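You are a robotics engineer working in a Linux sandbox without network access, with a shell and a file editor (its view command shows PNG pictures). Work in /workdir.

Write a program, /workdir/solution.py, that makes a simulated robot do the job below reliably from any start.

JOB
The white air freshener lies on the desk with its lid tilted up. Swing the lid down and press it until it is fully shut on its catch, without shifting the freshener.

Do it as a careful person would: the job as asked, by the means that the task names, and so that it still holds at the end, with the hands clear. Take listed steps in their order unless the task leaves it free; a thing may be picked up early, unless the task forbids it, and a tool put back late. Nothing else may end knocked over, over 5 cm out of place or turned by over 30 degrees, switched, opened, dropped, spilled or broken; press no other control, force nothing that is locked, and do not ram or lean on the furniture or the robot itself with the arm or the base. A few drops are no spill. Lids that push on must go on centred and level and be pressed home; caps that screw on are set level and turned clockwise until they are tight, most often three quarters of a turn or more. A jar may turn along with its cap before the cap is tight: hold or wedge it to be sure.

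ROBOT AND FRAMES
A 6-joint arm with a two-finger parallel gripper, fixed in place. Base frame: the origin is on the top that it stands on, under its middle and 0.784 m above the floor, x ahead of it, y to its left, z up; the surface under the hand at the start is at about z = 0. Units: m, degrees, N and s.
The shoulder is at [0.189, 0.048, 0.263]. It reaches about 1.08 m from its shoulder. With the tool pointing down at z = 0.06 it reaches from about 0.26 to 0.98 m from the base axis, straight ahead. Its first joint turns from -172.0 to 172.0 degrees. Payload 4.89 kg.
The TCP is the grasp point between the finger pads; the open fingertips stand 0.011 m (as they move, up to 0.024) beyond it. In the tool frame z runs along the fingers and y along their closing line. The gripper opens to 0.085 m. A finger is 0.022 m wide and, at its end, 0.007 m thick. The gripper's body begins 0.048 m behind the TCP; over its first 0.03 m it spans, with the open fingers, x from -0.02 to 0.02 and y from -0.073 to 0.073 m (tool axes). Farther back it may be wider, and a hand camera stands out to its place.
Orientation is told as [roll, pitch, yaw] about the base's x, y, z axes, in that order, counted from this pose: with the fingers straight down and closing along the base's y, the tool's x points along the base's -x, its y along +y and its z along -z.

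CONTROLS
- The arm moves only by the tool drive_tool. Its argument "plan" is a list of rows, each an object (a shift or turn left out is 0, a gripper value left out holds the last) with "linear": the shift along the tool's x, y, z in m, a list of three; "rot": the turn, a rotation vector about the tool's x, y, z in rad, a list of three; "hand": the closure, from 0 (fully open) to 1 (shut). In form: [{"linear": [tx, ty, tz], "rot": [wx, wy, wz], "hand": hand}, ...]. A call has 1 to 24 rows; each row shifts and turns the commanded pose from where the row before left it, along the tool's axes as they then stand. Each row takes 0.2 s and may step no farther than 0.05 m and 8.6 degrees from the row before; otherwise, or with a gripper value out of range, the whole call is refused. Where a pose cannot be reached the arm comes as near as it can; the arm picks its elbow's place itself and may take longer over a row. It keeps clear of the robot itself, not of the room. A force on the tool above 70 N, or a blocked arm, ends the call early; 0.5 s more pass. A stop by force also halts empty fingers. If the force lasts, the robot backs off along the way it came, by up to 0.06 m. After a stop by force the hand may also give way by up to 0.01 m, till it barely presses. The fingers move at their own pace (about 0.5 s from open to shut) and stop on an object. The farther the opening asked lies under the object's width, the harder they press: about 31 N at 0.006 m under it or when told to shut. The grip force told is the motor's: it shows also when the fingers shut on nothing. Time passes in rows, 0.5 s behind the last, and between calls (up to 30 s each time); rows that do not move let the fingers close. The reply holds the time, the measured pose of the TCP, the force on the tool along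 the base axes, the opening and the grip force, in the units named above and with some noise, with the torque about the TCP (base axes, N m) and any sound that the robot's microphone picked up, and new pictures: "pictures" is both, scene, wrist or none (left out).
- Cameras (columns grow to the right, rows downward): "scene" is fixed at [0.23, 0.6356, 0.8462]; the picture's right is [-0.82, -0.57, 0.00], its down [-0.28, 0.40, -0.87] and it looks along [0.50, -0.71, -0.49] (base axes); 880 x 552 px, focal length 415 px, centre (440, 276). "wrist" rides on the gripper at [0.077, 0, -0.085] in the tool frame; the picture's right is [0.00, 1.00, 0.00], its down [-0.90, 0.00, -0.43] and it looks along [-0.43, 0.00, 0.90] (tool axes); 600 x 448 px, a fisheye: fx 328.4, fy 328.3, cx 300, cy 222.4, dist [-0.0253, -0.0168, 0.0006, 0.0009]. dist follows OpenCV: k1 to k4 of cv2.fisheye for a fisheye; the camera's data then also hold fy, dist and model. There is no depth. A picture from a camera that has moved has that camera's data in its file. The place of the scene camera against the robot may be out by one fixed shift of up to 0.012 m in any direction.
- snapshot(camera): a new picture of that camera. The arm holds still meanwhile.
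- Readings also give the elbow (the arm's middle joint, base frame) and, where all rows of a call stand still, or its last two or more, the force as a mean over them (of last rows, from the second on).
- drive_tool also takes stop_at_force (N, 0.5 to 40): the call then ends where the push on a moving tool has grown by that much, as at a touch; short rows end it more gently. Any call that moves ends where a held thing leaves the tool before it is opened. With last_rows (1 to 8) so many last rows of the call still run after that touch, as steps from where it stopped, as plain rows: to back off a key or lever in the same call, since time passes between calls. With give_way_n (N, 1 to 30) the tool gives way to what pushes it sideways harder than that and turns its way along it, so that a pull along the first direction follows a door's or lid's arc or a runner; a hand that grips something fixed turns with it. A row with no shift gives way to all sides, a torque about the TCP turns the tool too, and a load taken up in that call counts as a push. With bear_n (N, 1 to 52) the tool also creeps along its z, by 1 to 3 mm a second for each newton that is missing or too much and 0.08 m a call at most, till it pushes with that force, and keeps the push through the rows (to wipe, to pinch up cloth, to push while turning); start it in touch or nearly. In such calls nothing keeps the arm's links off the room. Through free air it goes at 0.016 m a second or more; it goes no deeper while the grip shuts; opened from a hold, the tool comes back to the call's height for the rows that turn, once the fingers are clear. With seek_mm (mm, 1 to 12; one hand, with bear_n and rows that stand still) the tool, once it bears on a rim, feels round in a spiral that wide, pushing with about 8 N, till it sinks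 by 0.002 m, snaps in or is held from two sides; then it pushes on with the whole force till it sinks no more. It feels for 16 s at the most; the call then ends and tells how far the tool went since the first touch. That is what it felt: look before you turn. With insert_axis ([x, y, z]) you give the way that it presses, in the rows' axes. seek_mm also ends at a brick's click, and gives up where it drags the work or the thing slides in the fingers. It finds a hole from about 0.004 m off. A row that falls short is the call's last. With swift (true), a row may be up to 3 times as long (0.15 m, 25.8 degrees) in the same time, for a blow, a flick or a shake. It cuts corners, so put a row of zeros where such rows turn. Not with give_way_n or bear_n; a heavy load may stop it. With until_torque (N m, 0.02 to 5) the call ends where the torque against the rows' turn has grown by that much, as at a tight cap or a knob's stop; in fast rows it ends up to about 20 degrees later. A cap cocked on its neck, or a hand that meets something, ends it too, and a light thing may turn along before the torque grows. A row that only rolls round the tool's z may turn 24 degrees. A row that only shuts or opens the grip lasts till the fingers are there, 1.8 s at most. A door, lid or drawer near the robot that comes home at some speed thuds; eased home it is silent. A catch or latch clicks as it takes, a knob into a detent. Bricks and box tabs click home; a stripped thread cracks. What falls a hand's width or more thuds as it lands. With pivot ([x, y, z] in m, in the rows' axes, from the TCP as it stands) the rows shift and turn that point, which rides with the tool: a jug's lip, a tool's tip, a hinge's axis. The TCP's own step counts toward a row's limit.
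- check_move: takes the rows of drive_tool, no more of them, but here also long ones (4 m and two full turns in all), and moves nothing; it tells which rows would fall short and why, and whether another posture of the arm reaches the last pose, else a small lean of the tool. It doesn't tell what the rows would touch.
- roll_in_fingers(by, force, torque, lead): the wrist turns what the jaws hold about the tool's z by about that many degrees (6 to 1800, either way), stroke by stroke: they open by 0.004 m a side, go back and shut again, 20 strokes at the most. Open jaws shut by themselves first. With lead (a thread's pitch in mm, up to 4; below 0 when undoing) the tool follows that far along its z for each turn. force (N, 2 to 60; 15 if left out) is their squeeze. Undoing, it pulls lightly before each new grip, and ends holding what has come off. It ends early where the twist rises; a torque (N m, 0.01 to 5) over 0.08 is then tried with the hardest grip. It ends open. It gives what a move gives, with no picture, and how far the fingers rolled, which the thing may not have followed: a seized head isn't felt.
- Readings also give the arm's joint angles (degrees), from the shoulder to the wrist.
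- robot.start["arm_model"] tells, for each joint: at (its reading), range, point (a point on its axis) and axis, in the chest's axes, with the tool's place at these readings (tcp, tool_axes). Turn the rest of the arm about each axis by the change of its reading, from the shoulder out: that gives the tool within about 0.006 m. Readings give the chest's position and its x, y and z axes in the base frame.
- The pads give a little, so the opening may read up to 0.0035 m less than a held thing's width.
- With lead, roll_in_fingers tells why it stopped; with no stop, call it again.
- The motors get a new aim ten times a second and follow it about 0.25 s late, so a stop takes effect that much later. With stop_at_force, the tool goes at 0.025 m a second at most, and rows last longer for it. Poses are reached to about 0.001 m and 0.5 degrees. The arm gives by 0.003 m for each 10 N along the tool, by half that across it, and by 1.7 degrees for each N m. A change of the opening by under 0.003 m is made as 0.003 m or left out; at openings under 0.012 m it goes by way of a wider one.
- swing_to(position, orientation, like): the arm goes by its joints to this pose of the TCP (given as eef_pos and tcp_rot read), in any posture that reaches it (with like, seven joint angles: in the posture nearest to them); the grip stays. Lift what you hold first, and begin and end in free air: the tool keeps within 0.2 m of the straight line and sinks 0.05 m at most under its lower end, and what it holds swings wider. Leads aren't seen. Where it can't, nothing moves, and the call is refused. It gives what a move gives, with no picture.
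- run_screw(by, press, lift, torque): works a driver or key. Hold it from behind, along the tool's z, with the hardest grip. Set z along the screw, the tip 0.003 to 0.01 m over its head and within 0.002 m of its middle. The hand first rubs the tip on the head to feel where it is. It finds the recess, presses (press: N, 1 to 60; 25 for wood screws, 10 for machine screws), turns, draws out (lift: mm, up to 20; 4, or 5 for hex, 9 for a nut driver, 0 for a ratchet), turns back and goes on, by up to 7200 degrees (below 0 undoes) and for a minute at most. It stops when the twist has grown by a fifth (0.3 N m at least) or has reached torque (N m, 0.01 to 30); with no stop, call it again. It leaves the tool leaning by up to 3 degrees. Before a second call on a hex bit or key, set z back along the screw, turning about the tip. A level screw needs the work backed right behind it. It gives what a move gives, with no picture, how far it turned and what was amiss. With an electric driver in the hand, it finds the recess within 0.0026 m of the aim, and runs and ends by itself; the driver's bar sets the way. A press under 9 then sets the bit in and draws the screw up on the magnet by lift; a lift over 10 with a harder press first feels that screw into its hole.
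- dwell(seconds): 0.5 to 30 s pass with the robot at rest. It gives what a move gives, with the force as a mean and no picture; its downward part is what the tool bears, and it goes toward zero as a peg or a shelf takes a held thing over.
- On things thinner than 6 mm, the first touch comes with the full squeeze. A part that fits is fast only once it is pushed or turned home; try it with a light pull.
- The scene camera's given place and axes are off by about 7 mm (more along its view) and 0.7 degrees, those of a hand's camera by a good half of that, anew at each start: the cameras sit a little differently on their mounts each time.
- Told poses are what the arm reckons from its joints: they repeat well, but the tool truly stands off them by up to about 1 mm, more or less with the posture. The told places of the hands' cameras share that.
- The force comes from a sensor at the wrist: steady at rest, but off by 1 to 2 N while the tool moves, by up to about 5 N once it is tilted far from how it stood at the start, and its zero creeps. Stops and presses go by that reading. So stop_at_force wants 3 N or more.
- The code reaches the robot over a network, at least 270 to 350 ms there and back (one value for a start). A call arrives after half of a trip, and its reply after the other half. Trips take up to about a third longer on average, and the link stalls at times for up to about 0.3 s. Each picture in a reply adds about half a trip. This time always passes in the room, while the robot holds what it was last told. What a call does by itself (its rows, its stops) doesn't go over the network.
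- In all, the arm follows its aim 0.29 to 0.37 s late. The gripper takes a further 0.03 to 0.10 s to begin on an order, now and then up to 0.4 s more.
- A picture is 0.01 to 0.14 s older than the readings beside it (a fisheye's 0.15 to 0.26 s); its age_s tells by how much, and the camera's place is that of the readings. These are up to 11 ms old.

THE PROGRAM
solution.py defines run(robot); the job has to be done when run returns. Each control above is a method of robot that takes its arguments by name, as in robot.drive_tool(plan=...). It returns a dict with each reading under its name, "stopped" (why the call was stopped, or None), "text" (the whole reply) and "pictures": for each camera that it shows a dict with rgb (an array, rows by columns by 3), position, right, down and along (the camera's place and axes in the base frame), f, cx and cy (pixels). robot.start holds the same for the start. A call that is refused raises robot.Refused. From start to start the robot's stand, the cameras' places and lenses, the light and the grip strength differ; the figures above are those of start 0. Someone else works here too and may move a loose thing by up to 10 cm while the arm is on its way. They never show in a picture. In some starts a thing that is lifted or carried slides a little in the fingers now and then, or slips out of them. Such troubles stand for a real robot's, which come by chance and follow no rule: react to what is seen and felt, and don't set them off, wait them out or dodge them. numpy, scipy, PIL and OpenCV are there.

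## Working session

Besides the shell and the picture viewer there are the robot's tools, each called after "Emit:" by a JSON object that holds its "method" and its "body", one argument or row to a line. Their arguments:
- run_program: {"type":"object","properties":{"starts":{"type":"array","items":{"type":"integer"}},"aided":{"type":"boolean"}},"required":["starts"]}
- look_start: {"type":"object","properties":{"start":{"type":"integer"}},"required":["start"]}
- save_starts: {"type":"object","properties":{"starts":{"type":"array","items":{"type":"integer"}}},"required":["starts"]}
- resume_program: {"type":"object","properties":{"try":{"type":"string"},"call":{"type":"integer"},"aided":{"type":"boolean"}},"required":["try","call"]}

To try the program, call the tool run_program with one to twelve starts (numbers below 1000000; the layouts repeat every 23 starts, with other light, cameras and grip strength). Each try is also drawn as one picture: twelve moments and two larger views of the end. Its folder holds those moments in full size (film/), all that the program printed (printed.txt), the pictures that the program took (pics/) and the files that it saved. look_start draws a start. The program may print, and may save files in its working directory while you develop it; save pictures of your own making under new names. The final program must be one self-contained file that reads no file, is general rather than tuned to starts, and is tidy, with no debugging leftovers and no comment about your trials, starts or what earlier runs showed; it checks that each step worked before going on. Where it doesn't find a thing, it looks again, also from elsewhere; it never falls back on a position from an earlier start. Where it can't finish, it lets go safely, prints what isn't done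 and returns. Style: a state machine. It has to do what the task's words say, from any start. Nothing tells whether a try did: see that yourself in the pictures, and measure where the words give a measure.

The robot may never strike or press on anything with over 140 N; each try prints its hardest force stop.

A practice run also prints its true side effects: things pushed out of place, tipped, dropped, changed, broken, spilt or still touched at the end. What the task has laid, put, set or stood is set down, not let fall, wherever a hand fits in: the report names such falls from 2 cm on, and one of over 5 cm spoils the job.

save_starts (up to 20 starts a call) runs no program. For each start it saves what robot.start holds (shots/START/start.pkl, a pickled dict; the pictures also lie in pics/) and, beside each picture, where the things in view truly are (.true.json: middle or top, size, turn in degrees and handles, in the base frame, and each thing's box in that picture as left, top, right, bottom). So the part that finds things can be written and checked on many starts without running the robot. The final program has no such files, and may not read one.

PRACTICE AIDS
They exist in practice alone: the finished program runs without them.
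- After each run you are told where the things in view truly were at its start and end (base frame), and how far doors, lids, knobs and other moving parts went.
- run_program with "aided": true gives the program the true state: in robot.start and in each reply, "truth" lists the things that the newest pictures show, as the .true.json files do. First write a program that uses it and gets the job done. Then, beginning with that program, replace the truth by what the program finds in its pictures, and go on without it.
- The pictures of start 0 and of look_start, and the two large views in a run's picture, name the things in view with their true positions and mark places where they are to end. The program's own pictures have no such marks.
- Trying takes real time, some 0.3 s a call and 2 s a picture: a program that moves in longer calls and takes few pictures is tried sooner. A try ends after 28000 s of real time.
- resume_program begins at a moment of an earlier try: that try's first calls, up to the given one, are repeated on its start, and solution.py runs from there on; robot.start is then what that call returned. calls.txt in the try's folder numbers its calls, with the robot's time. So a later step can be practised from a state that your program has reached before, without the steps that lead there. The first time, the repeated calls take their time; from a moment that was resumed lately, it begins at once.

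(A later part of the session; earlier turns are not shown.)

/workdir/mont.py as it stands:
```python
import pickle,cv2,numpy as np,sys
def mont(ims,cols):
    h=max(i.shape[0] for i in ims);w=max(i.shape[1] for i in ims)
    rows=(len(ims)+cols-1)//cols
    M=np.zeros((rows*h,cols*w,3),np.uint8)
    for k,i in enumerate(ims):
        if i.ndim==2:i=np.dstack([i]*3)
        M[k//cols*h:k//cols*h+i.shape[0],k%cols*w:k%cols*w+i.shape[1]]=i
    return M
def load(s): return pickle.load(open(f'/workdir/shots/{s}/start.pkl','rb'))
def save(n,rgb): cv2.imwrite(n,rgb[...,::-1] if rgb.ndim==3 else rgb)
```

View /workdir/v/a.png

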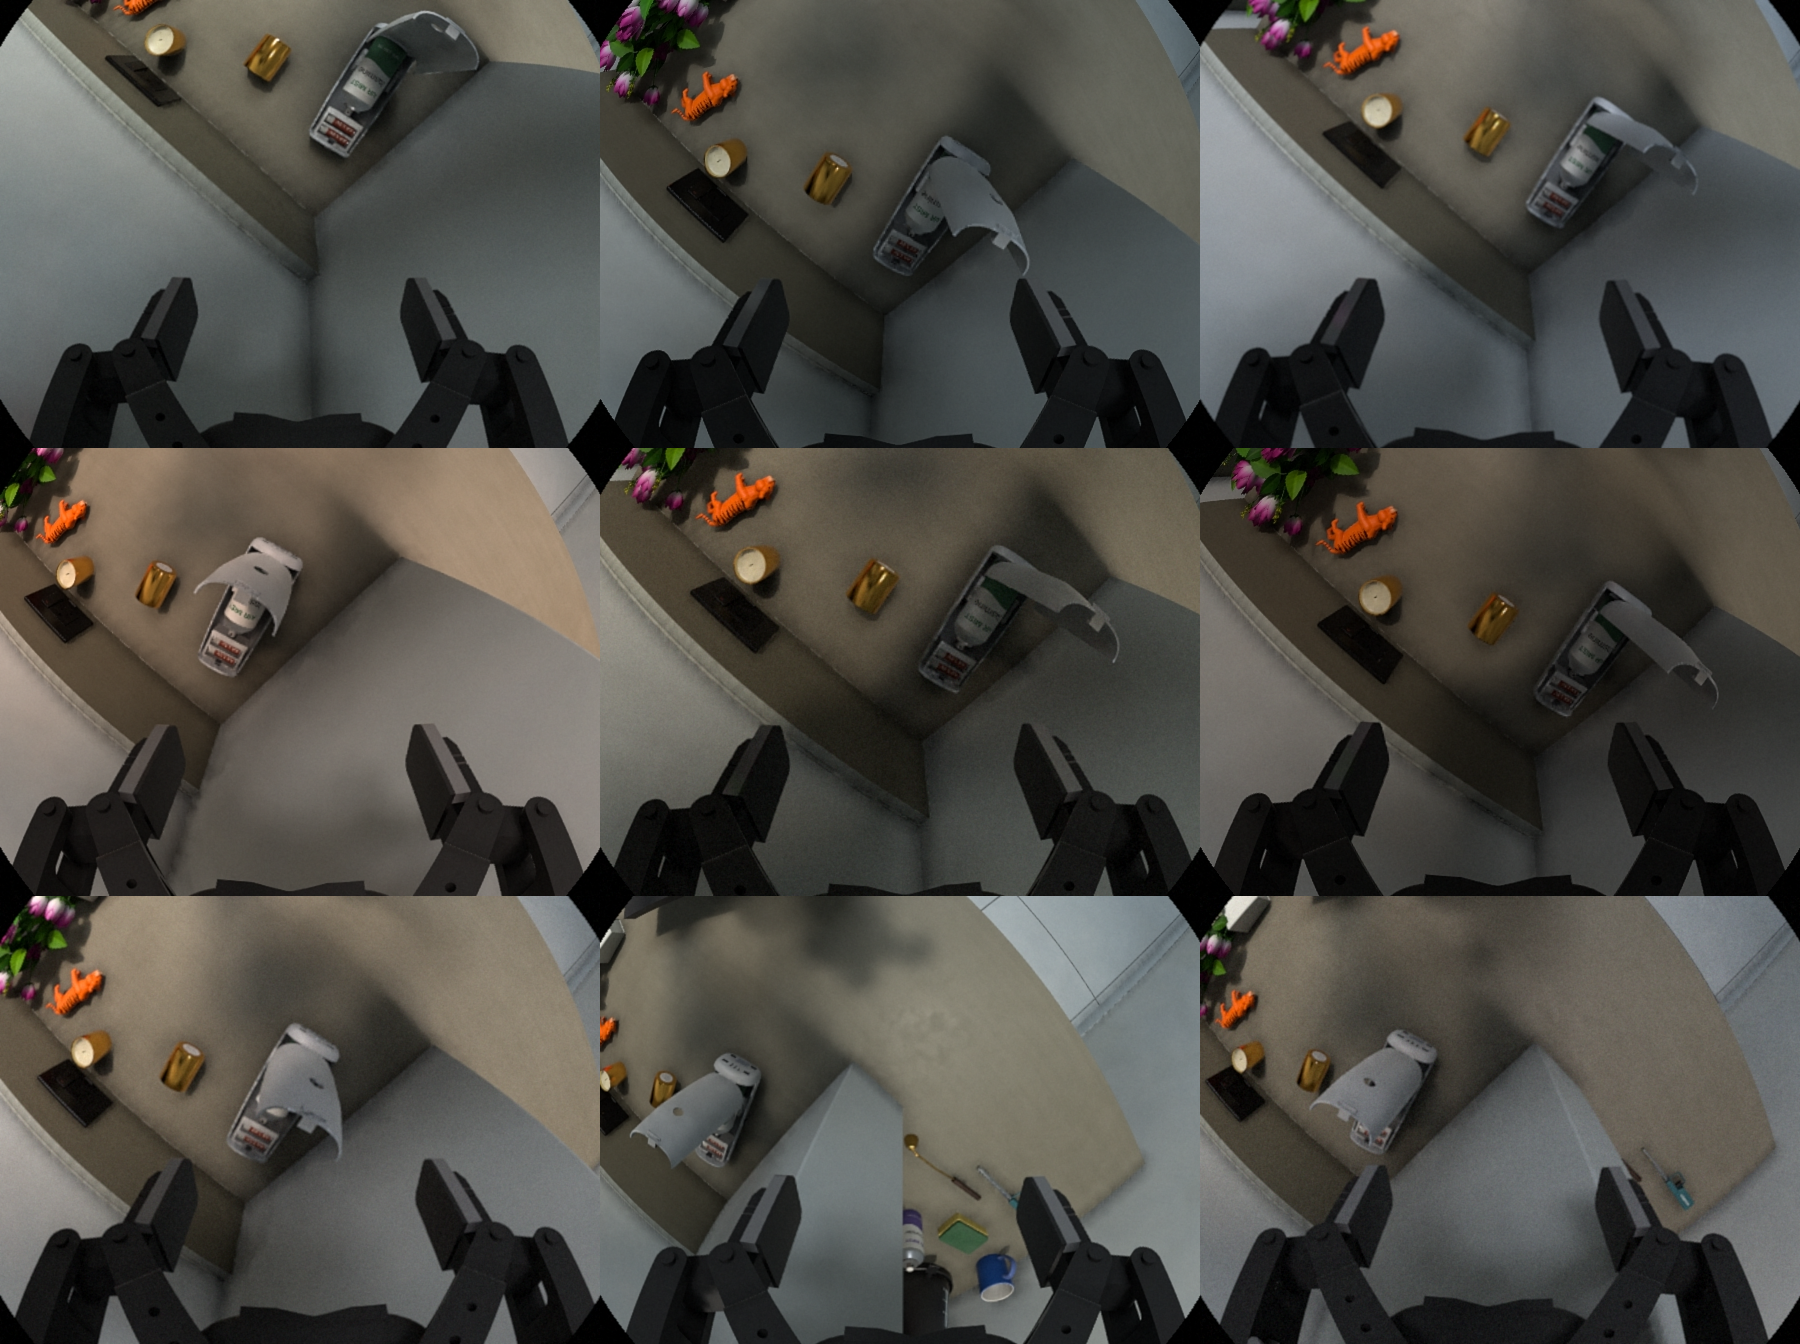

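View /workdir/v/b.png

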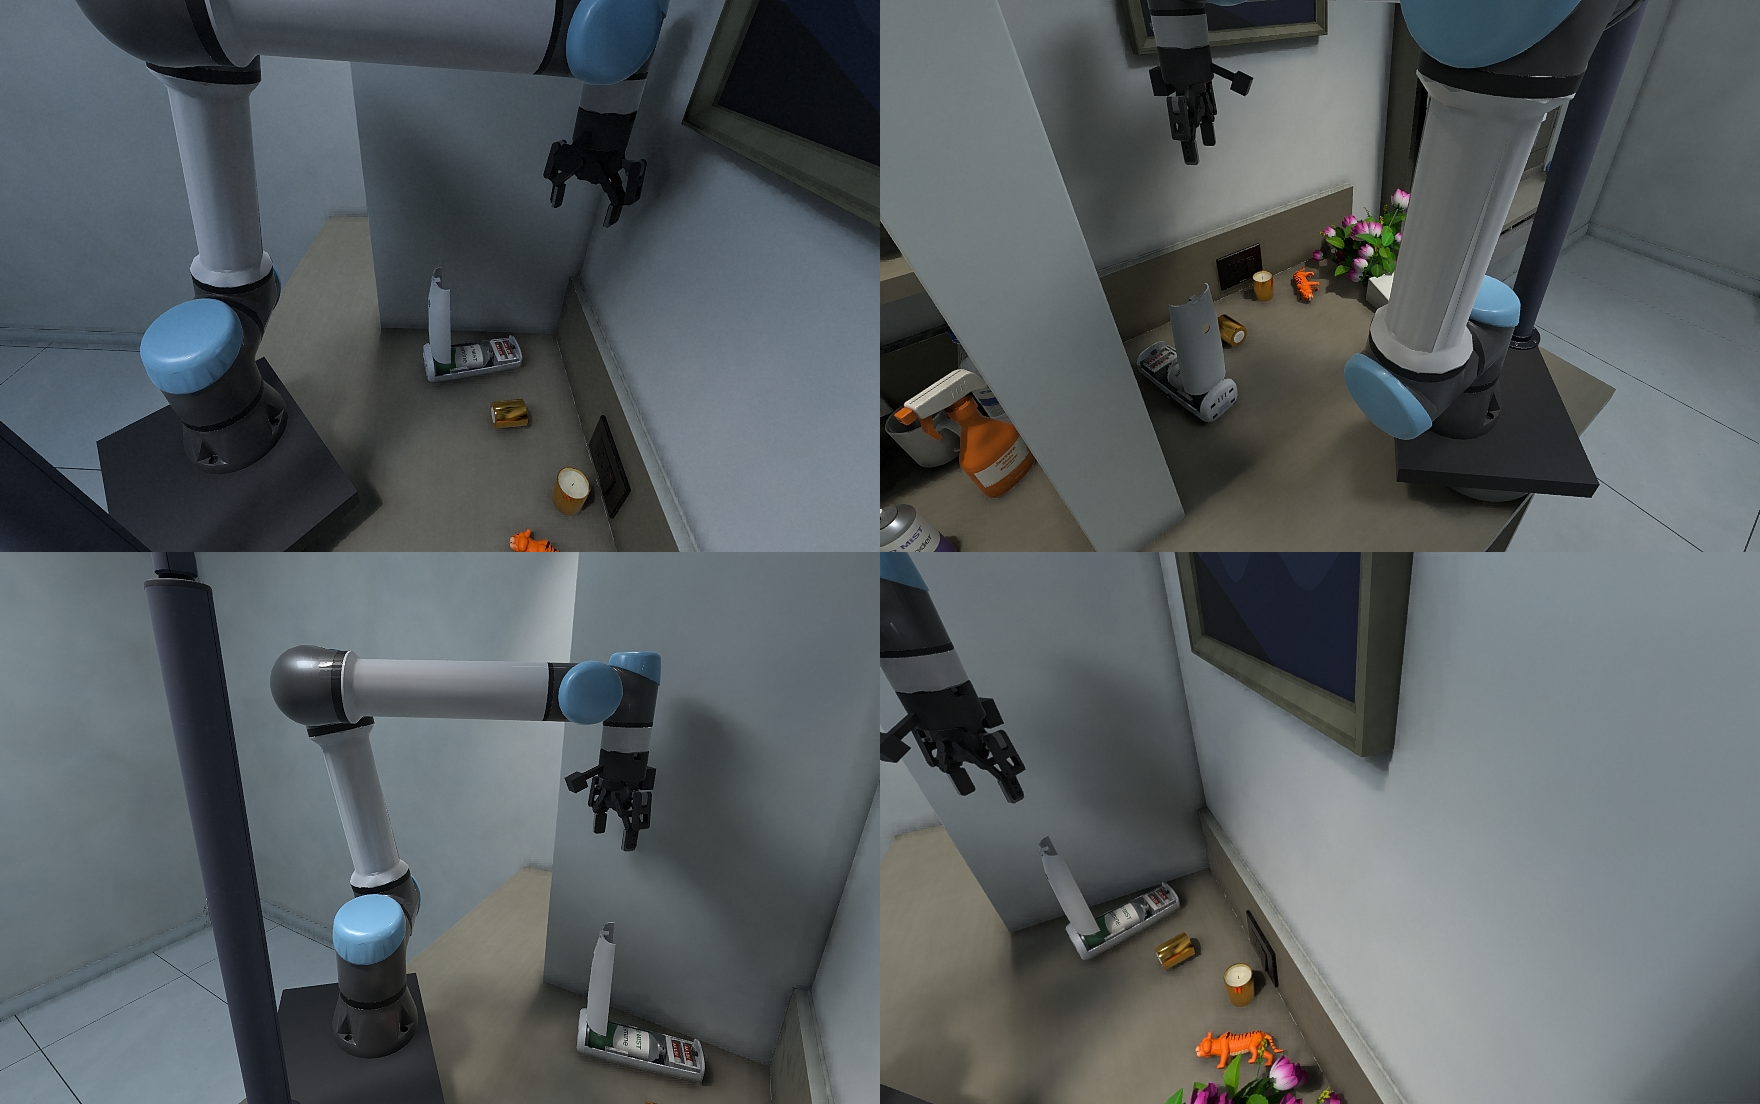

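```bash
cd /workdir; cat > geo.py <<'E'
import numpy as np,cv2
def project(cam,P):
    P=np.asarray(P,float)
    R=np.array([cam['right'],cam['down'],cam['along']],float)
    q=(P-np.array(cam['position']))@R.T
    if cam.get('model')=='fisheye':
        r=np.hypot(q[...,0],q[...,1])+1e-12
        th=np.arctan2(r,q[...,2]);k=cam['dist'];t2=th*th
        td=th*(1+t2*(k[0]+t2*(k[1]+t2*(k[2]+t2*k[3]))))
        return np.stack([cam['cx']+cam['f']*td*q[...,0]/r,cam['cy']+cam['fy']*td*q[...,1]/r],-1)
    return np.stack([cam['cx']+cam['f']*q[...,0]/q[...,2],cam['cy']+cam['f']*q[...,1]/q[...,2]],-1)
def ray(cam,uv):
    uv=np.asarray(uv,float)
    R=np.array([cam['right'],cam['down'],cam['along']],float)
    x=(uv[...,0]-cam['cx'])/cam['f'];y=(uv[...,1]-cam['cy'])/cam.get('fy',cam['f'])
    if cam.get('model')=='fisheye':
        td=np.hypot(x,y)+1e-12;th=td.copy();k=cam['dist']
        for _ in range(12):
            t2=th*th;th=td/(1+t2*(k[0]+t2*(k[1]+t2*(k[2]+t2*k[3]))))
        d=np.stack([np.sin(th)*x/td,np.sin(th)*y/td,np.cos(th)],-1)
    else:
        d=np.stack([x,y,np.ones_like(x)],-1);d/=np.linalg.norm(d,axis=-1,keepdims=True)
    return d@R
def onz(cam,uv,z=0):
    d=ray(cam,uv);p=np.array(cam['position'])
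    return p+d*((z-p[2])/d[...,2:3])
E
python3 -c "
from mont import *;from geo import *
import json
np.set_printoptions(precision=3,suppress=True)
def piv(s):
    for c in ['wrist','scene']:
        for o in json.load(open(f'shots/{s}/pics/000_{c}.true.json'))['things']:
            if o['name']=='air freshener lid': return np.array(o['pivot']),o
for s,pts in [(4,[(490,62),(315,214)]),(6,[(470,160),(283,314)]),(15,[(402,110),(219,275)]),(36,[(432,149),(244,304)]),(11,[(252,167)]),(13,[(334,146)])]:
    c=load(s)['pictures']['wrist'];print(s,piv(s)[0],onz(c,pts), onz(c,pts)-piv(s)[0])
for s in range(40):
    d=load(s);p,o=piv(s);e=np.array(d['eef_pos'])
    r=e-p
    print(s,p,o['now'],e,'along wall %.3f toward wall %.3f'%((r[0]+r[1])*.7071,(r[0]-r[1])*.7071),d['joint angles'])
"
```

```text
4 [ 0.43  -0.059  0.068] [[ 0.433  0.135  0.   ]
 [ 0.733 -0.176  0.   ]] [[ 0.003  0.194 -0.068]
 [ 0.303 -0.117 -0.068]]
6 [0.501 0.012 0.068] [[ 0.503  0.205  0.   ]
 [ 0.814 -0.11   0.   ]] [[ 0.002  0.193 -0.068]
 [ 0.313 -0.122 -0.068]]
15 [ 0.465 -0.023  0.068] [[ 0.462  0.172  0.   ]
 [ 0.774 -0.148  0.   ]] [[-0.003  0.195 -0.068]
 [ 0.309 -0.125 -0.068]]
36 [ 0.465 -0.023  0.068] [[ 0.457  0.172  0.   ]
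 [ 0.758 -0.142  0.   ]] [[-0.008  0.195 -0.068]
 [ 0.293 -0.119 -0.068]]
11 [ 0.465 -0.023  0.068] [[0.466 0.177 0.   ]] [[ 0.001  0.2   -0.068]]
13 [ 0.465 -0.023  0.068] [[0.465 0.167 0.   ]] [[-0.     0.19  -0.068]]
0 [0.501 0.012 0.068] 92.0 [ 0.362 -0.432  0.445] along wall -0.413 toward wall 0.216 [-69.8, 2.5, 0.0, 87.6, 90.0, 90.0, -69.8]
1 [ 0.43  -0.059  0.068] 92.0 [ 0.378 -0.445  0.449] along wall -0.310 toward wall 0.236 [-68.7, 5.1, 0.0, 84.1, 89.2, 90.0, -68.7]
2 [ 0.465 -0.023  0.068] 92.0 [0.38  0.08  0.432] along wall 0.013 toward wall -0.133 [-9.9, -26.6, 0.0, 112.1, 85.7, 90.0, -9.9]
3 [0.501 0.012 0.068] 92.0 [ 0.457 -0.325  0.484] along wall -0.269 toward wall 0.207 [-54.5, 0.5, 0.0, 84.0, 84.6, 89.8, -54.4]
4 [ 0.43  -0.059  0.068] 92.0 [ 0.574 -0.203  0.448] along wall -0.000 toward wall 0.203 [-35.6, 5.9, 0.0, 83.6, 89.5, 90.0, -35.7]
5 [ 0.465 -0.023  0.068] 92.0 [0.358 0.153 0.425] along wall 0.048 toward wall -0.200 [3.5, -25.8, 0.0, 112.7, 86.9, 89.9, 3.5]
6 [0.501 0.012 0.068] 92.0 [ 0.466 -0.077  0.395] along wall -0.088 toward wall 0.038 [-29.6, -13.5, 0.0, 109.2, 95.7, 90.0, -29.6]
7 [ 0.43  -0.059  0.068] 92.0 [ 0.6   -0.235  0.411] along wall -0.004 toward wall 0.244 [-36.7, 11.1, 0.0, 82.9, 94.1, 90.0, -36.7]
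8 [ 0.465 -0.023  0.068] 92.0 [ 0.487 -0.201  0.442] along wall -0.110 toward wall 0.141 [-41.7, -5.4, 0.0, 95.8, 90.5, 90.0, -41.7]
9 [0.501 0.012 0.068] 92.0 [ 0.423 -0.301  0.407] along wall -0.276 toward wall 0.166 [-56.2, -5.1, 0.0, 100.6, 95.5, 90.0, -56.2]
10 [ 0.43  -0.059  0.068] 92.0 [ 0.367 -0.427  0.462] along wall -0.305 toward wall 0.216 [-69.1, 2.3, 0.0, 85.3, 87.6, 90.0, -69.1]
11 [ 0.465 -0.023  0.068] 92.0 [0.4   0.254 0.423] along wall 0.150 toward wall -0.242 [18.4, -12.0, 0.0, 103.9, 91.9, 90.0, 18.4]
12 [ 0.465 -0.023  0.068] 92.0 [ 0.315 -0.364  0.392] along wall -0.347 toward wall 0.135 [-72.5, -8.9, 0.0, 106.1, 97.3, 90.0, -72.6]
13 [ 0.465 -0.023  0.068] 92.0 [0.432 0.114 0.428] along wall 0.073 toward wall -0.120 [-3.1, -17.4, 0.0, 107.2, 89.8, 90.0, -3.2]
14 [ 0.465 -0.023  0.068] 92.0 [ 0.406 -0.435  0.43 ] along wall -0.333 toward wall 0.249 [-65.5, 6.4, 0.0, 85.6, 92.0, 90.0, -65.5]
15 [ 0.465 -0.023  0.068] 92.0 [0.493 0.01  0.428] along wall 0.043 toward wall -0.003 [-16.8, -10.9, 0.0, 102.4, 91.6, 90.0, -16.8]
16 [ 0.465 -0.023  0.068] 92.0 [ 0.474 -0.003  0.421] along wall 0.021 toward wall -0.008 [-19.3, -13.6, 0.0, 105.5, 91.9, 90.0, -19.2]
17 [ 0.465 -0.023  0.068] 92.0 [ 0.587 -0.137  0.429] along wall 0.005 toward wall 0.167 [-28.8, 4.8, 0.0, 87.3, 92.1, 90.1, -28.7]
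18 [ 0.465 -0.023  0.068] 92.0 [ 0.429 -0.223  0.442] along wall -0.167 toward wall 0.116 [-49.2, -11.2, 0.0, 100.6, 89.4, 90.2, -49.2]
19 [ 0.465 -0.023  0.068] 92.0 [0.393 0.273 0.387] along wall 0.159 toward wall -0.260 [21.2, -10.7, 0.0, 108.2, 97.5, 89.9, 21.2]
20 [ 0.465 -0.023  0.068] 92.0 [0.473 0.034 0.409] along wall 0.046 toward wall -0.035 [-14.2, -13.5, 0.0, 107.1, 93.6, 90.0, -14.1]
21 [ 0.465 -0.023  0.068] 92.0 [ 0.584 -0.072  0.425] along wall 0.049 toward wall 0.119 [-22.5, 2.7, 0.0, 90.3, 93.1, 90.0, -22.6]
22 [ 0.465 -0.023  0.068] 92.0 [0.401 0.253 0.442] along wall 0.150 toward wall -0.240 [18.2, -12.1, 0.0, 101.4, 89.3, 90.0, 18.2]
23 [0.501 0.012 0.068] 92.0 [ 0.434 -0.355  0.448] along wall -0.307 toward wall 0.212 [-58.6, 0.8, 0.0, 89.0, 89.8, 90.0, -58.6]
24 [ 0.43  -0.059  0.068] 92.0 [ 0.464 -0.105  0.389] along wall -0.009 toward wall 0.056 [-33.3, -12.8, 0.0, 109.6, 96.7, 90.0, -33.3]
25 [ 0.465 -0.023  0.068] 92.0 [ 0.476 -0.042  0.422] along wall -0.006 toward wall 0.021 [-24.5, -13.1, 0.0, 105.0, 92.0, 90.0, -24.6]
26 [0.501 0.012 0.068] 92.0 [0.436 0.187 0.461] along wall 0.078 toward wall -0.169 [7.8, -12.7, 0.0, 98.9, 86.3, 90.0, 7.8]
27 [ 0.43  -0.059  0.068] 92.0 [ 0.402 -0.296  0.424] along wall -0.188 toward wall 0.147 [-58.2, -8.2, 0.0, 100.8, 92.6, 90.0, -58.2]
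28 [ 0.465 -0.023  0.068] 92.0 [0.362 0.14  0.438] along wall 0.043 toward wall -0.188 [1.2, -25.9, 0.0, 110.8, 84.9, 90.0, 1.1]
29 [0.501 0.012 0.068] 92.0 [ 0.523 -0.146  0.387] along wall -0.096 toward wall 0.128 [-33.6, -2.8, 0.0, 101.4, 98.6, 90.0, -33.6]
30 [ 0.43  -0.059  0.068] 92.0 [ 0.414 -0.384  0.412] along wall -0.241 toward wall 0.218 [-62.2, 1.8, 0.0, 93.1, 94.9, 90.0, -62.2]
31 [ 0.465 -0.023  0.068] 92.0 [ 0.38  -0.425  0.397] along wall -0.345 toward wall 0.225 [-67.7, 3.5, 0.0, 93.5, 97.1, 90.0, -67.7]
32 [0.501 0.012 0.068] 92.0 [ 0.529 -0.071  0.485] along wall -0.039 toward wall 0.078 [-25.1, -4.8, 0.0, 88.8, 84.1, 90.0, -25.0]
33 [ 0.43  -0.059  0.068] 92.0 [0.369 0.119 0.406] along wall 0.083 toward wall -0.169 [-2.9, -26.4, 0.0, 115.7, 89.3, 90.0, -2.9]
34 [ 0.465 -0.023  0.068] 92.0 [ 0.488 -0.063  0.484] along wall -0.012 toward wall 0.045 [-26.5, -10.6, 0.0, 94.0, 83.4, 90.0, -26.5]
35 [ 0.465 -0.023  0.068] 92.0 [ 0.436 -0.21   0.397] along wall -0.153 toward wall 0.112 [-47.3, -10.9, 0.0, 107.0, 96.1, 90.1, -47.2]
36 [ 0.465 -0.023  0.068] 92.0 [ 0.433 -0.036  0.396] along wall -0.032 toward wall -0.013 [-26.5, -19.3, 0.0, 113.1, 93.7, 90.0, -26.5]
37 [ 0.465 -0.023  0.068] 92.0 [0.377 0.093 0.431] along wall 0.020 toward wall -0.144 [-7.6, -26.4, 0.0, 112.1, 85.7, 90.0, -7.6]
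38 [ 0.465 -0.023  0.068] 92.0 [ 0.409 -0.21   0.489] along wall -0.171 toward wall 0.093 [-50.1, -14.0, 0.0, 95.8, 81.8, 90.2, -50.0]
39 [ 0.465 -0.023  0.068] 92.0 [ 0.502 -0.28   0.42 ] along wall -0.155 toward wall 0.208 [-47.2, 2.0, 0.0, 91.8, 93.8, 90.0, -47.2]
```

```bash
cd /workdir; cat > lib_dev.py <<'E'
import numpy as np, pickle
from scipy.spatial.transform import Rotation as Rot
R0=np.diag([-1.,1.,-1.])
def tool_rot(rpy): return Rot.from_euler('xyz',rpy,degrees=True).as_matrix()@R0
class Arm:
    def __init__(s,robot):
        s.robot=robot; s.last=robot.start; s.shots=[]
    @property
    def p(s): return np.array(s.last['eef_pos'],float)
    @property
    def R(s): return tool_rot(s.last['tcp_rot'])
    def rows(s,poses,step=0.04,turn=7.0,hand=None):
        p,R=s.p,s.R; out=[]
        for q,Q in poses:
            q=np.array(q,float)
            rv=Rot.from_matrix(R.T@Q).as_rotvec()
            n=max(1,int(np.ceil(max(np.linalg.norm(q-p)/step,np.degrees(np.linalg.norm(rv))/turn))))
            d=(q-p)/n; dR=Rot.from_rotvec(rv/n).as_matrix()
            for i in range(n):
                row={'linear':(R.T@d).tolist(),'rot':(rv/n).tolist()}
                if hand is not None: row['hand']=hand
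                out.append(row); R=R@dR
            p=q
        return out
    def go(s,poses,step=0.04,turn=7.0,hand=None,**kw):
        rows=s.rows(poses,step,turn,hand)
        for i in range(0,len(rows),24):
            s.last=s.robot.drive_tool(plan=rows[i:i+24],**kw)
            if s.last['stopped']:
                print('STOP',s.last['stopped']); break
        return s.last
    def snap(s,cam='wrist',tag=''):
        r=s.robot.snapshot(camera=cam)
        s.shots.append(dict(tag=tag,name=cam,cam=r['pictures'][cam],truth=r.get('truth'),pos=s.p,rot=s.last['tcp_rot']))
        return r
    def dump(s): pickle.dump(s.shots,open('shots.pkl','wb'))
def thing(truth,name):
    if isinstance(truth,dict): truth=truth['things']
    for t in truth:
        if t['name']==name: return t
E
cat lib_dev.py > solution.py; cat >> solution.py <<'E'
def run(robot):
    arm=Arm(robot)
    lid=thing(robot.start['truth'],'air freshener lid'); print(robot.start['truth'])
    P=np.array(lid['pivot']); P[2]=0
    A=np.array([.7071,.7071,0]);W=np.array([.7071,-.7071,0]);Z=np.array([0,0,1.])
    def at(a,w,z): return P+a*A+w*W+z*Z
    views=[(at(0,0,.36),[0,0,-31]),(at(0.02,.08,.36),[0,0,-31]),(at(.03,.15,.33),[0,0,-31]),(at(.03,.18,.30),[0,15,-31]),
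      (at(-.06,.10,.33),[0,0,0]),(at(-.08,.10,.30),[0,0,45]),(at(-.10,.10,.18),[0,0,55]),(at(-.10,.03,.18),[0,-15,55]),(at(-.12,.03,.16),[0,-30,59]),(at(-.10,.14,.14),[0,-15,59]),
      (at(-.12,.05,.25),[0,0,20]),(at(-.08,-.08,.30),[0,0,0]),(at(-.03,-.08,.30),[0,0,-31]),(at(-.03,-.08,.18),[0,0,-31]),(at(-.03,-.08,.36),[0,0,-31])]
    for p,r in views:
        rep=arm.go([(p,tool_rot(r))])
        print(np.round(p,3),r,rep['eef_pos'],rep['tcp_rot'],rep['force'],rep['joint angles'])
        if rep['stopped']: break
        x=arm.snap()
    print(x['text']); print(x.keys())
    arm.dump()
E
```

```text
(no output)
```

Emit:
{"method": "run_program", "body": {
  "starts": [25],
  "aided": true
}}

```text
start 25: the program ran to its end; ended at 34 s after 30 calls; force stops 0; side effects: none; picture: runs/003_start25/film.png
truly, at the start (base frame, m): air freshener lid middle [0.473, -0.03, 0.163], turned to 92.0 degrees (shut 0.0, open 92.0); toy zebra middle [0.84, 0.101, 0.429], turned -162.0 degrees; refill can middle [0.526, -0.06, 0.03], turned -121.0 degrees; air freshener middle [0.545, -0.07, 0.034], turned -121.0 degrees; battery middle [0.603, -0.106, 0.027], turned 149.0 degrees; battery middle [0.62, -0.116, 0.027], turned 149.0 degrees; gold candle middle [0.496, -0.217, 0.025], turned -126.0 degrees; lid middle [0.852, 0.018, 0.21], turned -125.0 degrees; small spray bottle trigger middle [0.786, 0.171, 0.18], turned to -0.0 degrees (shut 0.0, open 20.0)
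truly, at the end (base frame, m): air freshener lid middle [0.473, -0.03, 0.163], turned to 92.0 degrees (shut 0.0, open 92.0); refill can middle [0.526, -0.06, 0.03], turned -121.0 degrees; air freshener middle [0.545, -0.07, 0.034], turned -121.0 degrees; gold candle middle [0.496, -0.217, 0.025], turned -126.0 degrees
truly, parts that move: air freshener lid turns from 0 (shut) to 92 (open) degrees: 92 at the start, 92 to 92 on the way, 92 at the end; small spray bottle trigger turns from 0 (shut) to 20 (open) degrees: -0 at the start, -0 to -0 on the way, -0 at the end; air freshener lid catch slides from 0 (shut) to 4 (open) mm: -0 at the start, -0 to -0 on the way, -0 at the end; socket switch turns from -6 (shut) to 6 (open) degrees: -6 at the start, -6 to -6 on the way, -6 at the end; air freshener press arm slides from 0 (shut) to 4 (open) mm: -0 at the start, -0 to -0 on the way, -0 at the end
re': [0.852, 0.018, 0.21], 'size': [0.032, 0.032, 0.013], 'yaw': -125.0, 'tilt': 0, 'foot_top_z': [0.204, 0.217]}, {'name': 'small spray bottle trigger', 'centre': [0.786, 0.171, 0.18], 'handles': [[0.787, 0.178, 0.175]], 'moves': 'turns', 'axis': [-0.97, 0.26, 0.0], 'pivot': [0.785, 0.167, 0.203], 'now': -0.0, 'shut_open': [0.0, 20.0]}]
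[ 0.465 -0.023  0.36 ] [0, 0, -31] [0.4647, -0.0231, 0.36] [-0.1, 0.2, -31.1] [0.1, 0.3, 0.3] [-22.5, -13.8, 0.0, 114.6, 100.6, 90.1, 8.6]
[ 0.536 -0.065  0.36 ] [0, 0, -31] [0.536, -0.065, 0.3597] [0.3, 0.0, -31.0] [0.1, 0.4, 0.3] [-24.1, -3.0, 0.0, 105.6, 102.7, 89.7, 6.9]
[ 0.592 -0.108  0.33 ] [0, 0, -31] [0.5927, -0.1081, 0.3299] [-0.2, -0.1, -31.0] [-0.4, 0.1, 0.4] [-25.6, 7.0, 0.0, 99.8, 106.8, 90.2, 5.4]
[ 0.613 -0.129  0.3  ] [0, 15, -31] [0.6133, -0.1295, 0.3009] [0.0, 14.7, -30.9] [0.0, 0.8, 0.5] [-27.2, 18.9, 0.0, 86.5, 90.8, 89.1, 3.6]
[ 0.493 -0.136  0.33 ] [0, 0, 0] [0.4934, -0.1356, 0.3298] [0.0, 0.3, 0.1] [0.4, 0.0, 0.1] [-34.4, -5.4, 0.0, 112.3, 106.6, 90.2, -34.5]
[ 0.479 -0.15   0.3  ] [0, 0, 45] [0.479, -0.1504, 0.3002] [0.0, 0.0, 44.8] [0.1, 0.1, 0.1] [-37.3, -5.4, 0.0, 116.9, 111.5, 90.0, -82.0]
[ 0.465 -0.164  0.18 ] [0, 0, 55] [0.4658, -0.164, 0.1794] [0.2, -0.2, 55.0] [0.4, 0.3, 0.5] [-39.9, 3.9, 0.0, 128.7, 132.4, 89.9, -95.0]
[ 0.416 -0.115  0.18 ] [0, -15, 55] [0.4153, -0.1151, 0.1805] [-0.5, -15.1, 55.2] [0.7, 0.2, -0.4] [-49.5, -7.8, 0.0, 140.1, 128.9, 75.3, -105.1]
[ 0.401 -0.129  0.16 ] [0, -30, 59] [0.4018, -0.1291, 0.1603] [0.1, -29.9, 59.0] [1.3, -0.3, -0.6] [-61.3, -3.0, 0.0, 140.5, 121.4, 64.6, -124.0]
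[ 0.493 -0.193  0.14 ] [0, -15, 59] [0.4938, -0.1925, 0.1391] [0.5, -15.2, 59.1] [0.5, 0.4, -0.2] [-48.1, 13.2, 0.0, 125.8, 133.8, 75.6, -107.9]
[ 0.416 -0.143  0.25 ] [0, 0, 20] [0.4143, -0.1424, 0.2495] [-0.7, -0.1, 19.7] [0.0, 0.0, 0.3] [-42.3, -12.1, 0.0, 130.8, 119.4, 90.2, -62.0]
[ 0.352 -0.023  0.3  ] [0, 0, 0] [0.3527, -0.0236, 0.3004] [0.0, 0.1, 0.2] [0.1, 0.2, -0.2] [-31.7, -31.4, 0.0, 133.7, 102.2, 90.0, -31.9]
[0.387 0.012 0.3  ] [0, 0, -31] [0.3871, 0.0122, 0.3] [0.2, 0.3, -31.0] [0.4, 0.0, 0.5] [-22.2, -24.7, 0.0, 130.5, 105.4, 89.8, 8.8]
[0.387 0.012 0.18 ] [0, 0, -31] [0.3874, 0.0123, 0.1802] [0.2, 0.2, -30.9] [0.0, 0.1, 0.3] [-22.2, -13.6, 0.0, 143.9, 130.2, 89.8, 8.8]
[0.387 0.012 0.36 ] [0, 0, -31] [0.3866, 0.0138, 0.3603] [-0.3, -0.3, -31.4] [-0.1, 0.4, 0.1] [-21.5, -26.9, 0.0, 122.8, 96.1, 90.3, 9.8]
taken
dict_keys(['stopped', 'text', 'taken', 'truth', 'pictures'])
```

```bash
cd /workdir; ls runs/003_start25 runs/003_start25/pics | head -70; python3 -c "
from mont import *
S=pickle.load(open('runs/003_start25/shots.pkl','rb'))
save('v/a.png',mont([s['cam']['rgb'] for s in S[:9]],3))
save('v/b.png',mont([s['cam']['rgb'] for s in S[9:]],3))
for t in S[1]['truth']: print(t)
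"
```

```text
runs/003_start25:
calls.txt
film
film.png
pics
printed.txt
shots.pkl
solution.py

runs/003_start25/pics:
000_scene.json
000_scene.png
000_wrist.json
000_wrist.png
002_wrist.json
002_wrist.png
004_wrist.json
004_wrist.png
007_wrist.json
007_wrist.png
009_wrist.json
009_wrist.png
011_wrist.json
011_wrist.png
014_wrist.json
014_wrist.png
016_wrist.json
016_wrist.png
018_wrist.json
018_wrist.png
021_wrist.json
021_wrist.png
023_wrist.json
023_wrist.png
025_wrist.json
025_wrist.png
028_wrist.json
028_wrist.png
030_wrist.json
030_wrist.png
032_wrist.json
032_wrist.png
035_wrist.json
035_wrist.png
{'name': 'air freshener lid', 'centre': [0.473, -0.03, 0.163], 'handles': [[0.466, -0.028, 0.256]], 'moves': 'turns', 'axis': [-0.51, -0.86, -0.02], 'pivot': [0.465, -0.023, 0.068], 'now': 92.0, 'shut_open': [0.0, 92.0]}
{'name': 'refill can', 'centre': [0.526, -0.06, 0.03], 'size': [0.052, 0.052, 0.141], 'yaw': -121.0, 'tilt': 90, 'foot_top_z': [0.001, 0.059]}
{'name': 'air freshener lid catch', 'centre': [0.633, -0.123, 0.044], 'handles': [[0.639, -0.127, 0.044]], 'moves': 'slides', 'axis': [-0.86, 0.51, 0.0], 'now': -0.0, 'shut_open': [0.0, 0.004]}
{'name': 'air freshener', 'centre': [0.545, -0.07, 0.034], 'size': [0.083, 0.068, 0.212], 'yaw': -121.0, 'tilt': 90, 'foot_top_z': [-0.001, 0.069]}
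{'name': 'battery', 'centre': [0.603, -0.106, 0.027], 'size': [0.014, 0.014, 0.05], 'yaw': 149.0, 'tilt': 91, 'foot_top_z': [0.019, 0.036]}
{'name': 'battery', 'centre': [0.62, -0.116, 0.027], 'size': [0.014, 0.014, 0.05], 'yaw': 149.0, 'tilt': 91, 'foot_top_z': [0.019, 0.036]}
{'name': 'toy zebra', 'centre': [0.84, 0.101, 0.429], 'size': [0.092, 0.026, 0.086], 'yaw': -162.0, 'tilt': 0, 'foot_top_z': [0.386, 0.472]}
{'name': 'lid', 'centre': [0.852, 0.018, 0.21], 'size': [0.032, 0.032, 0.013], 'yaw': -125.0, 'tilt': 0, 'foot_top_z': [0.204, 0.217]}
{'name': 'gold candle', 'centre': [0.496, -0.217, 0.025], 'size': [0.051, 0.051, 0.062], 'yaw': -126.0, 'tilt': 89, 'foot_top_z': [-0.003, 0.053]}
{'name': 'small spray bottle trigger', 'centre': [0.786, 0.171, 0.18], 'handles': [[0.787, 0.178, 0.175]], 'moves': 'turns', 'axis': [-0.97, 0.26, 0.0], 'pivot': [0.785, 0.167, 0.203], 'now': -0.0, 'shut_open': [0.0, 20.0]}
{'name': 'small spray bottle', 'centre': [0.778, 0.142, 0.112], 'size': [0.099, 0.052, 0.225], 'yaw': -105.0, 'tilt': 0, 'foot_top_z': [0.0, 0.225]}
{'name': 'water bottle', 'centre': [0.852, 0.018, 0.107], 'size': [0.064, 0.064, 0.213], 'yaw': -125.0, 'tilt': 0, 'foot_top_z': [0.0, 0.213]}
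```

View /workdir/v/a.png

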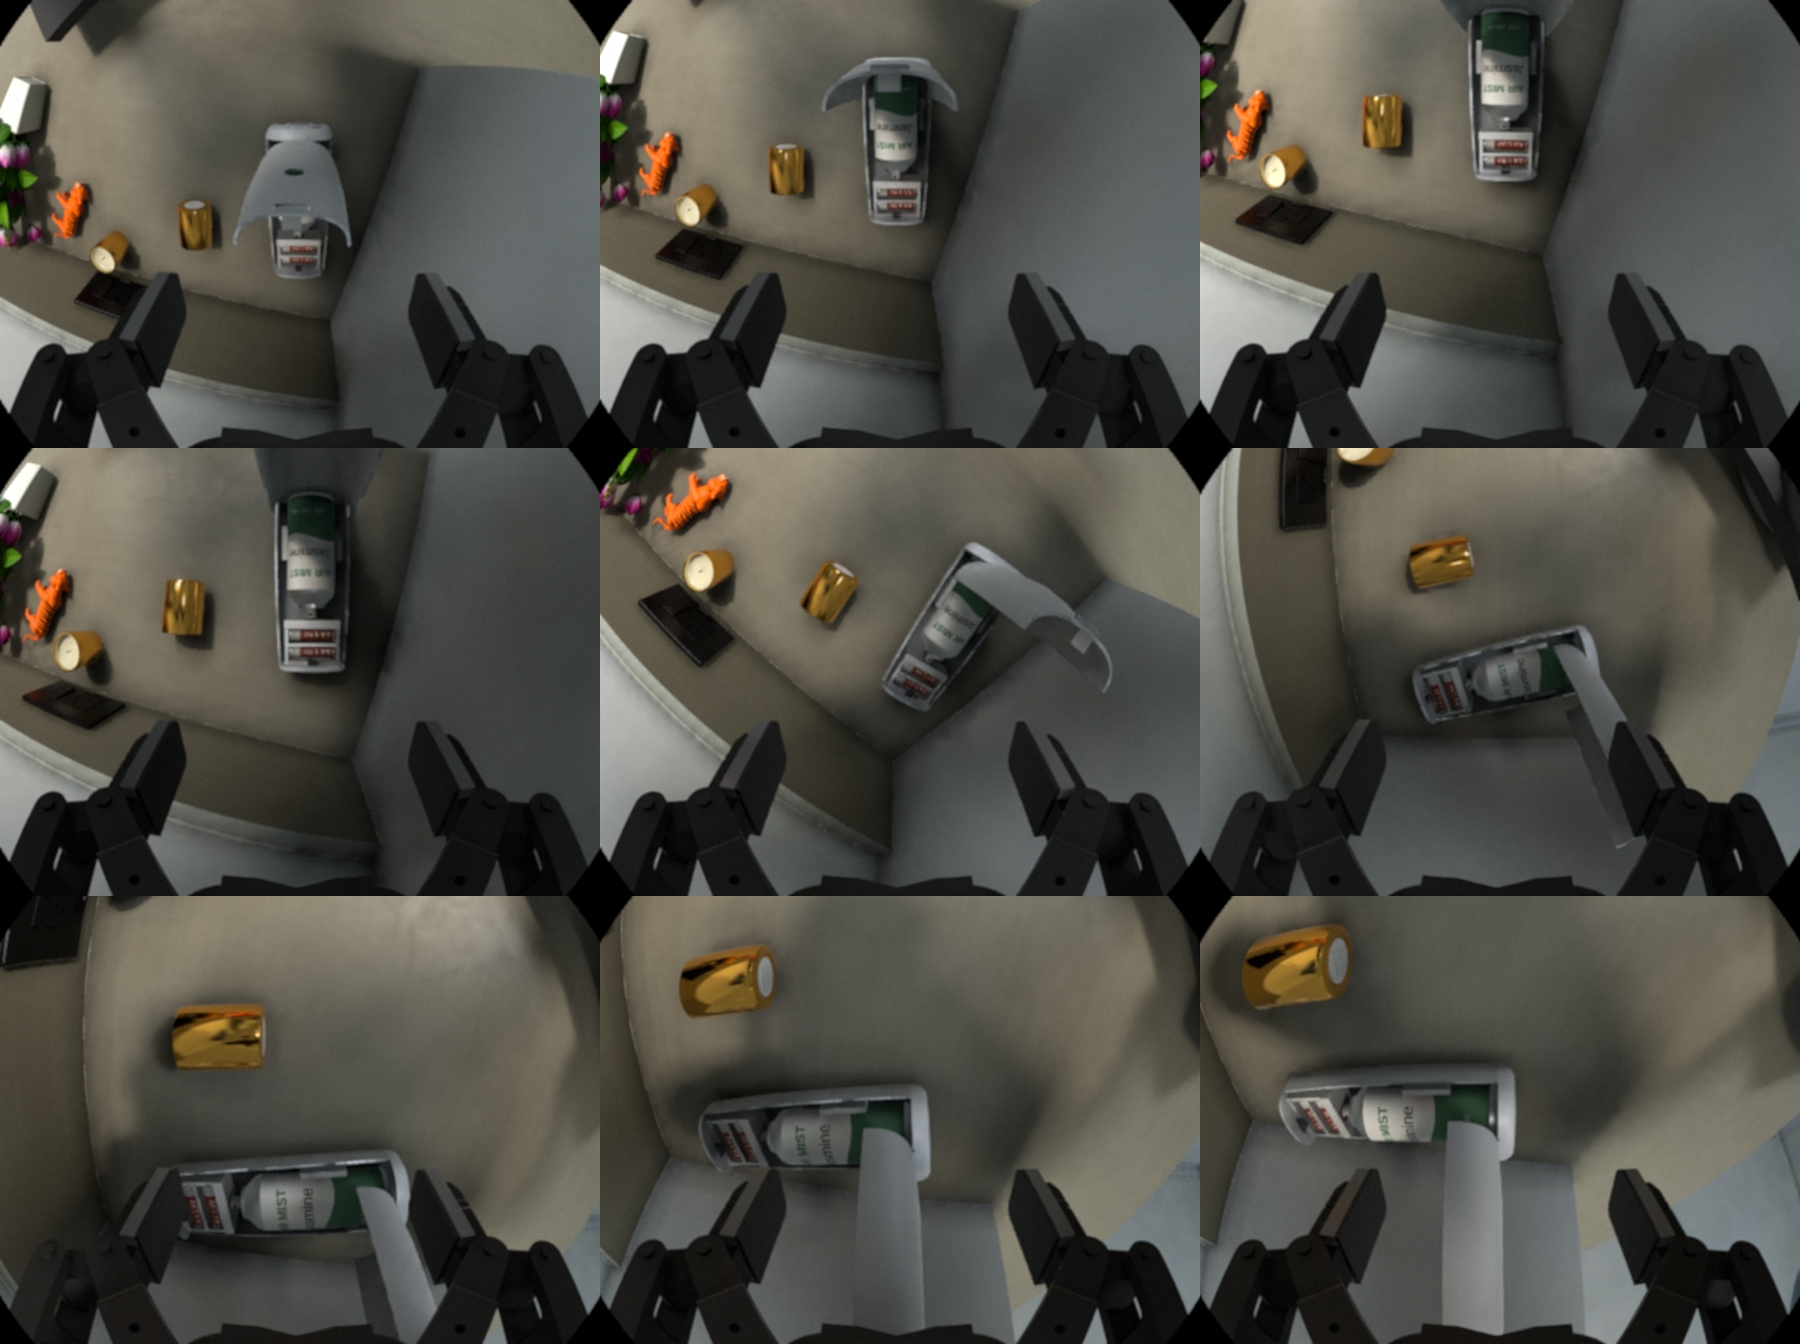

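View /workdir/v/b.png

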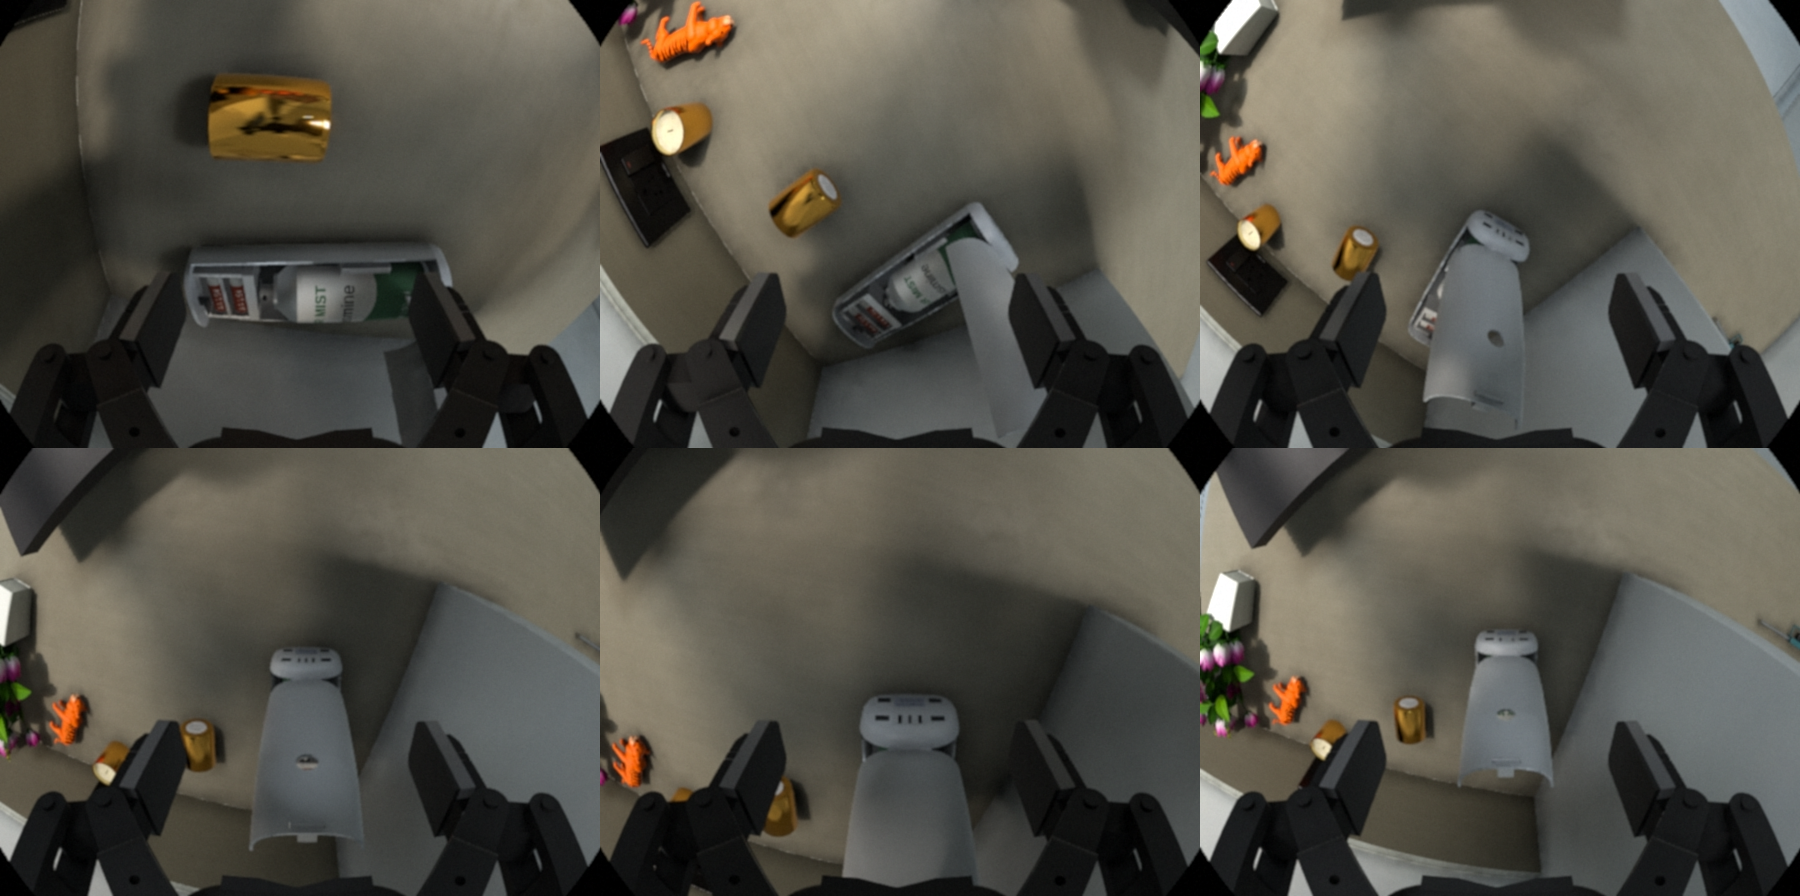

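```bash
cd /workdir; cat lib_dev.py > solution.py; cat >> solution.py <<'E'
def run(robot):
    arm=Arm(robot)
    lid=thing(robot.start['truth'],'air freshener lid')
    P=np.array(lid['pivot']); ax=np.array(lid['axis'])
    U=np.array([-ax[1],ax[0],0]);U/=np.linalg.norm(U);Z=np.array([0,0,1.]);V=np.cross(Z,U)
    yaw=np.degrees(np.arctan2(U[1],U[0])); R=tool_rot([0,0,yaw])
    def tcp(th,r=0.165,n=0.0):
        t=np.radians(th)
        tip=P+r*(np.cos(t)*U+np.sin(t)*Z)+n*(-np.sin(t)*U+np.cos(t)*Z)
        return tip-0.011*U+0.024*Z-V*0.02*(tip[2]-P[2])
    def log(tag):
        rep=arm.last
        x=arm.snap(tag=tag); t=x['truth']
        l=thing(t,'air freshener lid');b=thing(t,'air freshener');c=thing(t,'air freshener lid catch')
        print(tag,rep['time'],rep['eef_pos'],rep['force'],rep['ft_torque'],rep['stopped'],'|',l and (l['now'],l['pivot'],l['axis']),c and c['now'], [s for s in rep['text'].split('\n') if 'sound' in s or 'click' in s])
    s=tcp(92,n=0.03)
    arm.go([(np.array([s[0],s[1],.38]),R)],hand=1.0); log('above')
    arm.go([(s,R)],step=.03); log('behind')
    for th in [95,92,88,80,70,60,50,40,30,20,15,10,7]:
        arm.go([(tcp(th),R)],step=.006); log(f'th{th}')
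    arm.snap('scene')
    for k in range(16):
        arm.last=robot.drive_tool(plan=[{'linear':[0,0,.002]},{},{},{}]); log(f'down{k}')
        if abs(arm.last['force'][2])>30: break
    print(arm.last['text'])
    arm.go([(arm.p+.02*Z,R)],step=.006); log('up')
    arm.go([(arm.p+.1*Z,R)]); log('up')
    arm.go([(P+.1*U+.29*Z,R)],hand=0); log('up')
    arm.snap('scene')
    arm.dump()
E
```

```text
(no output)
```

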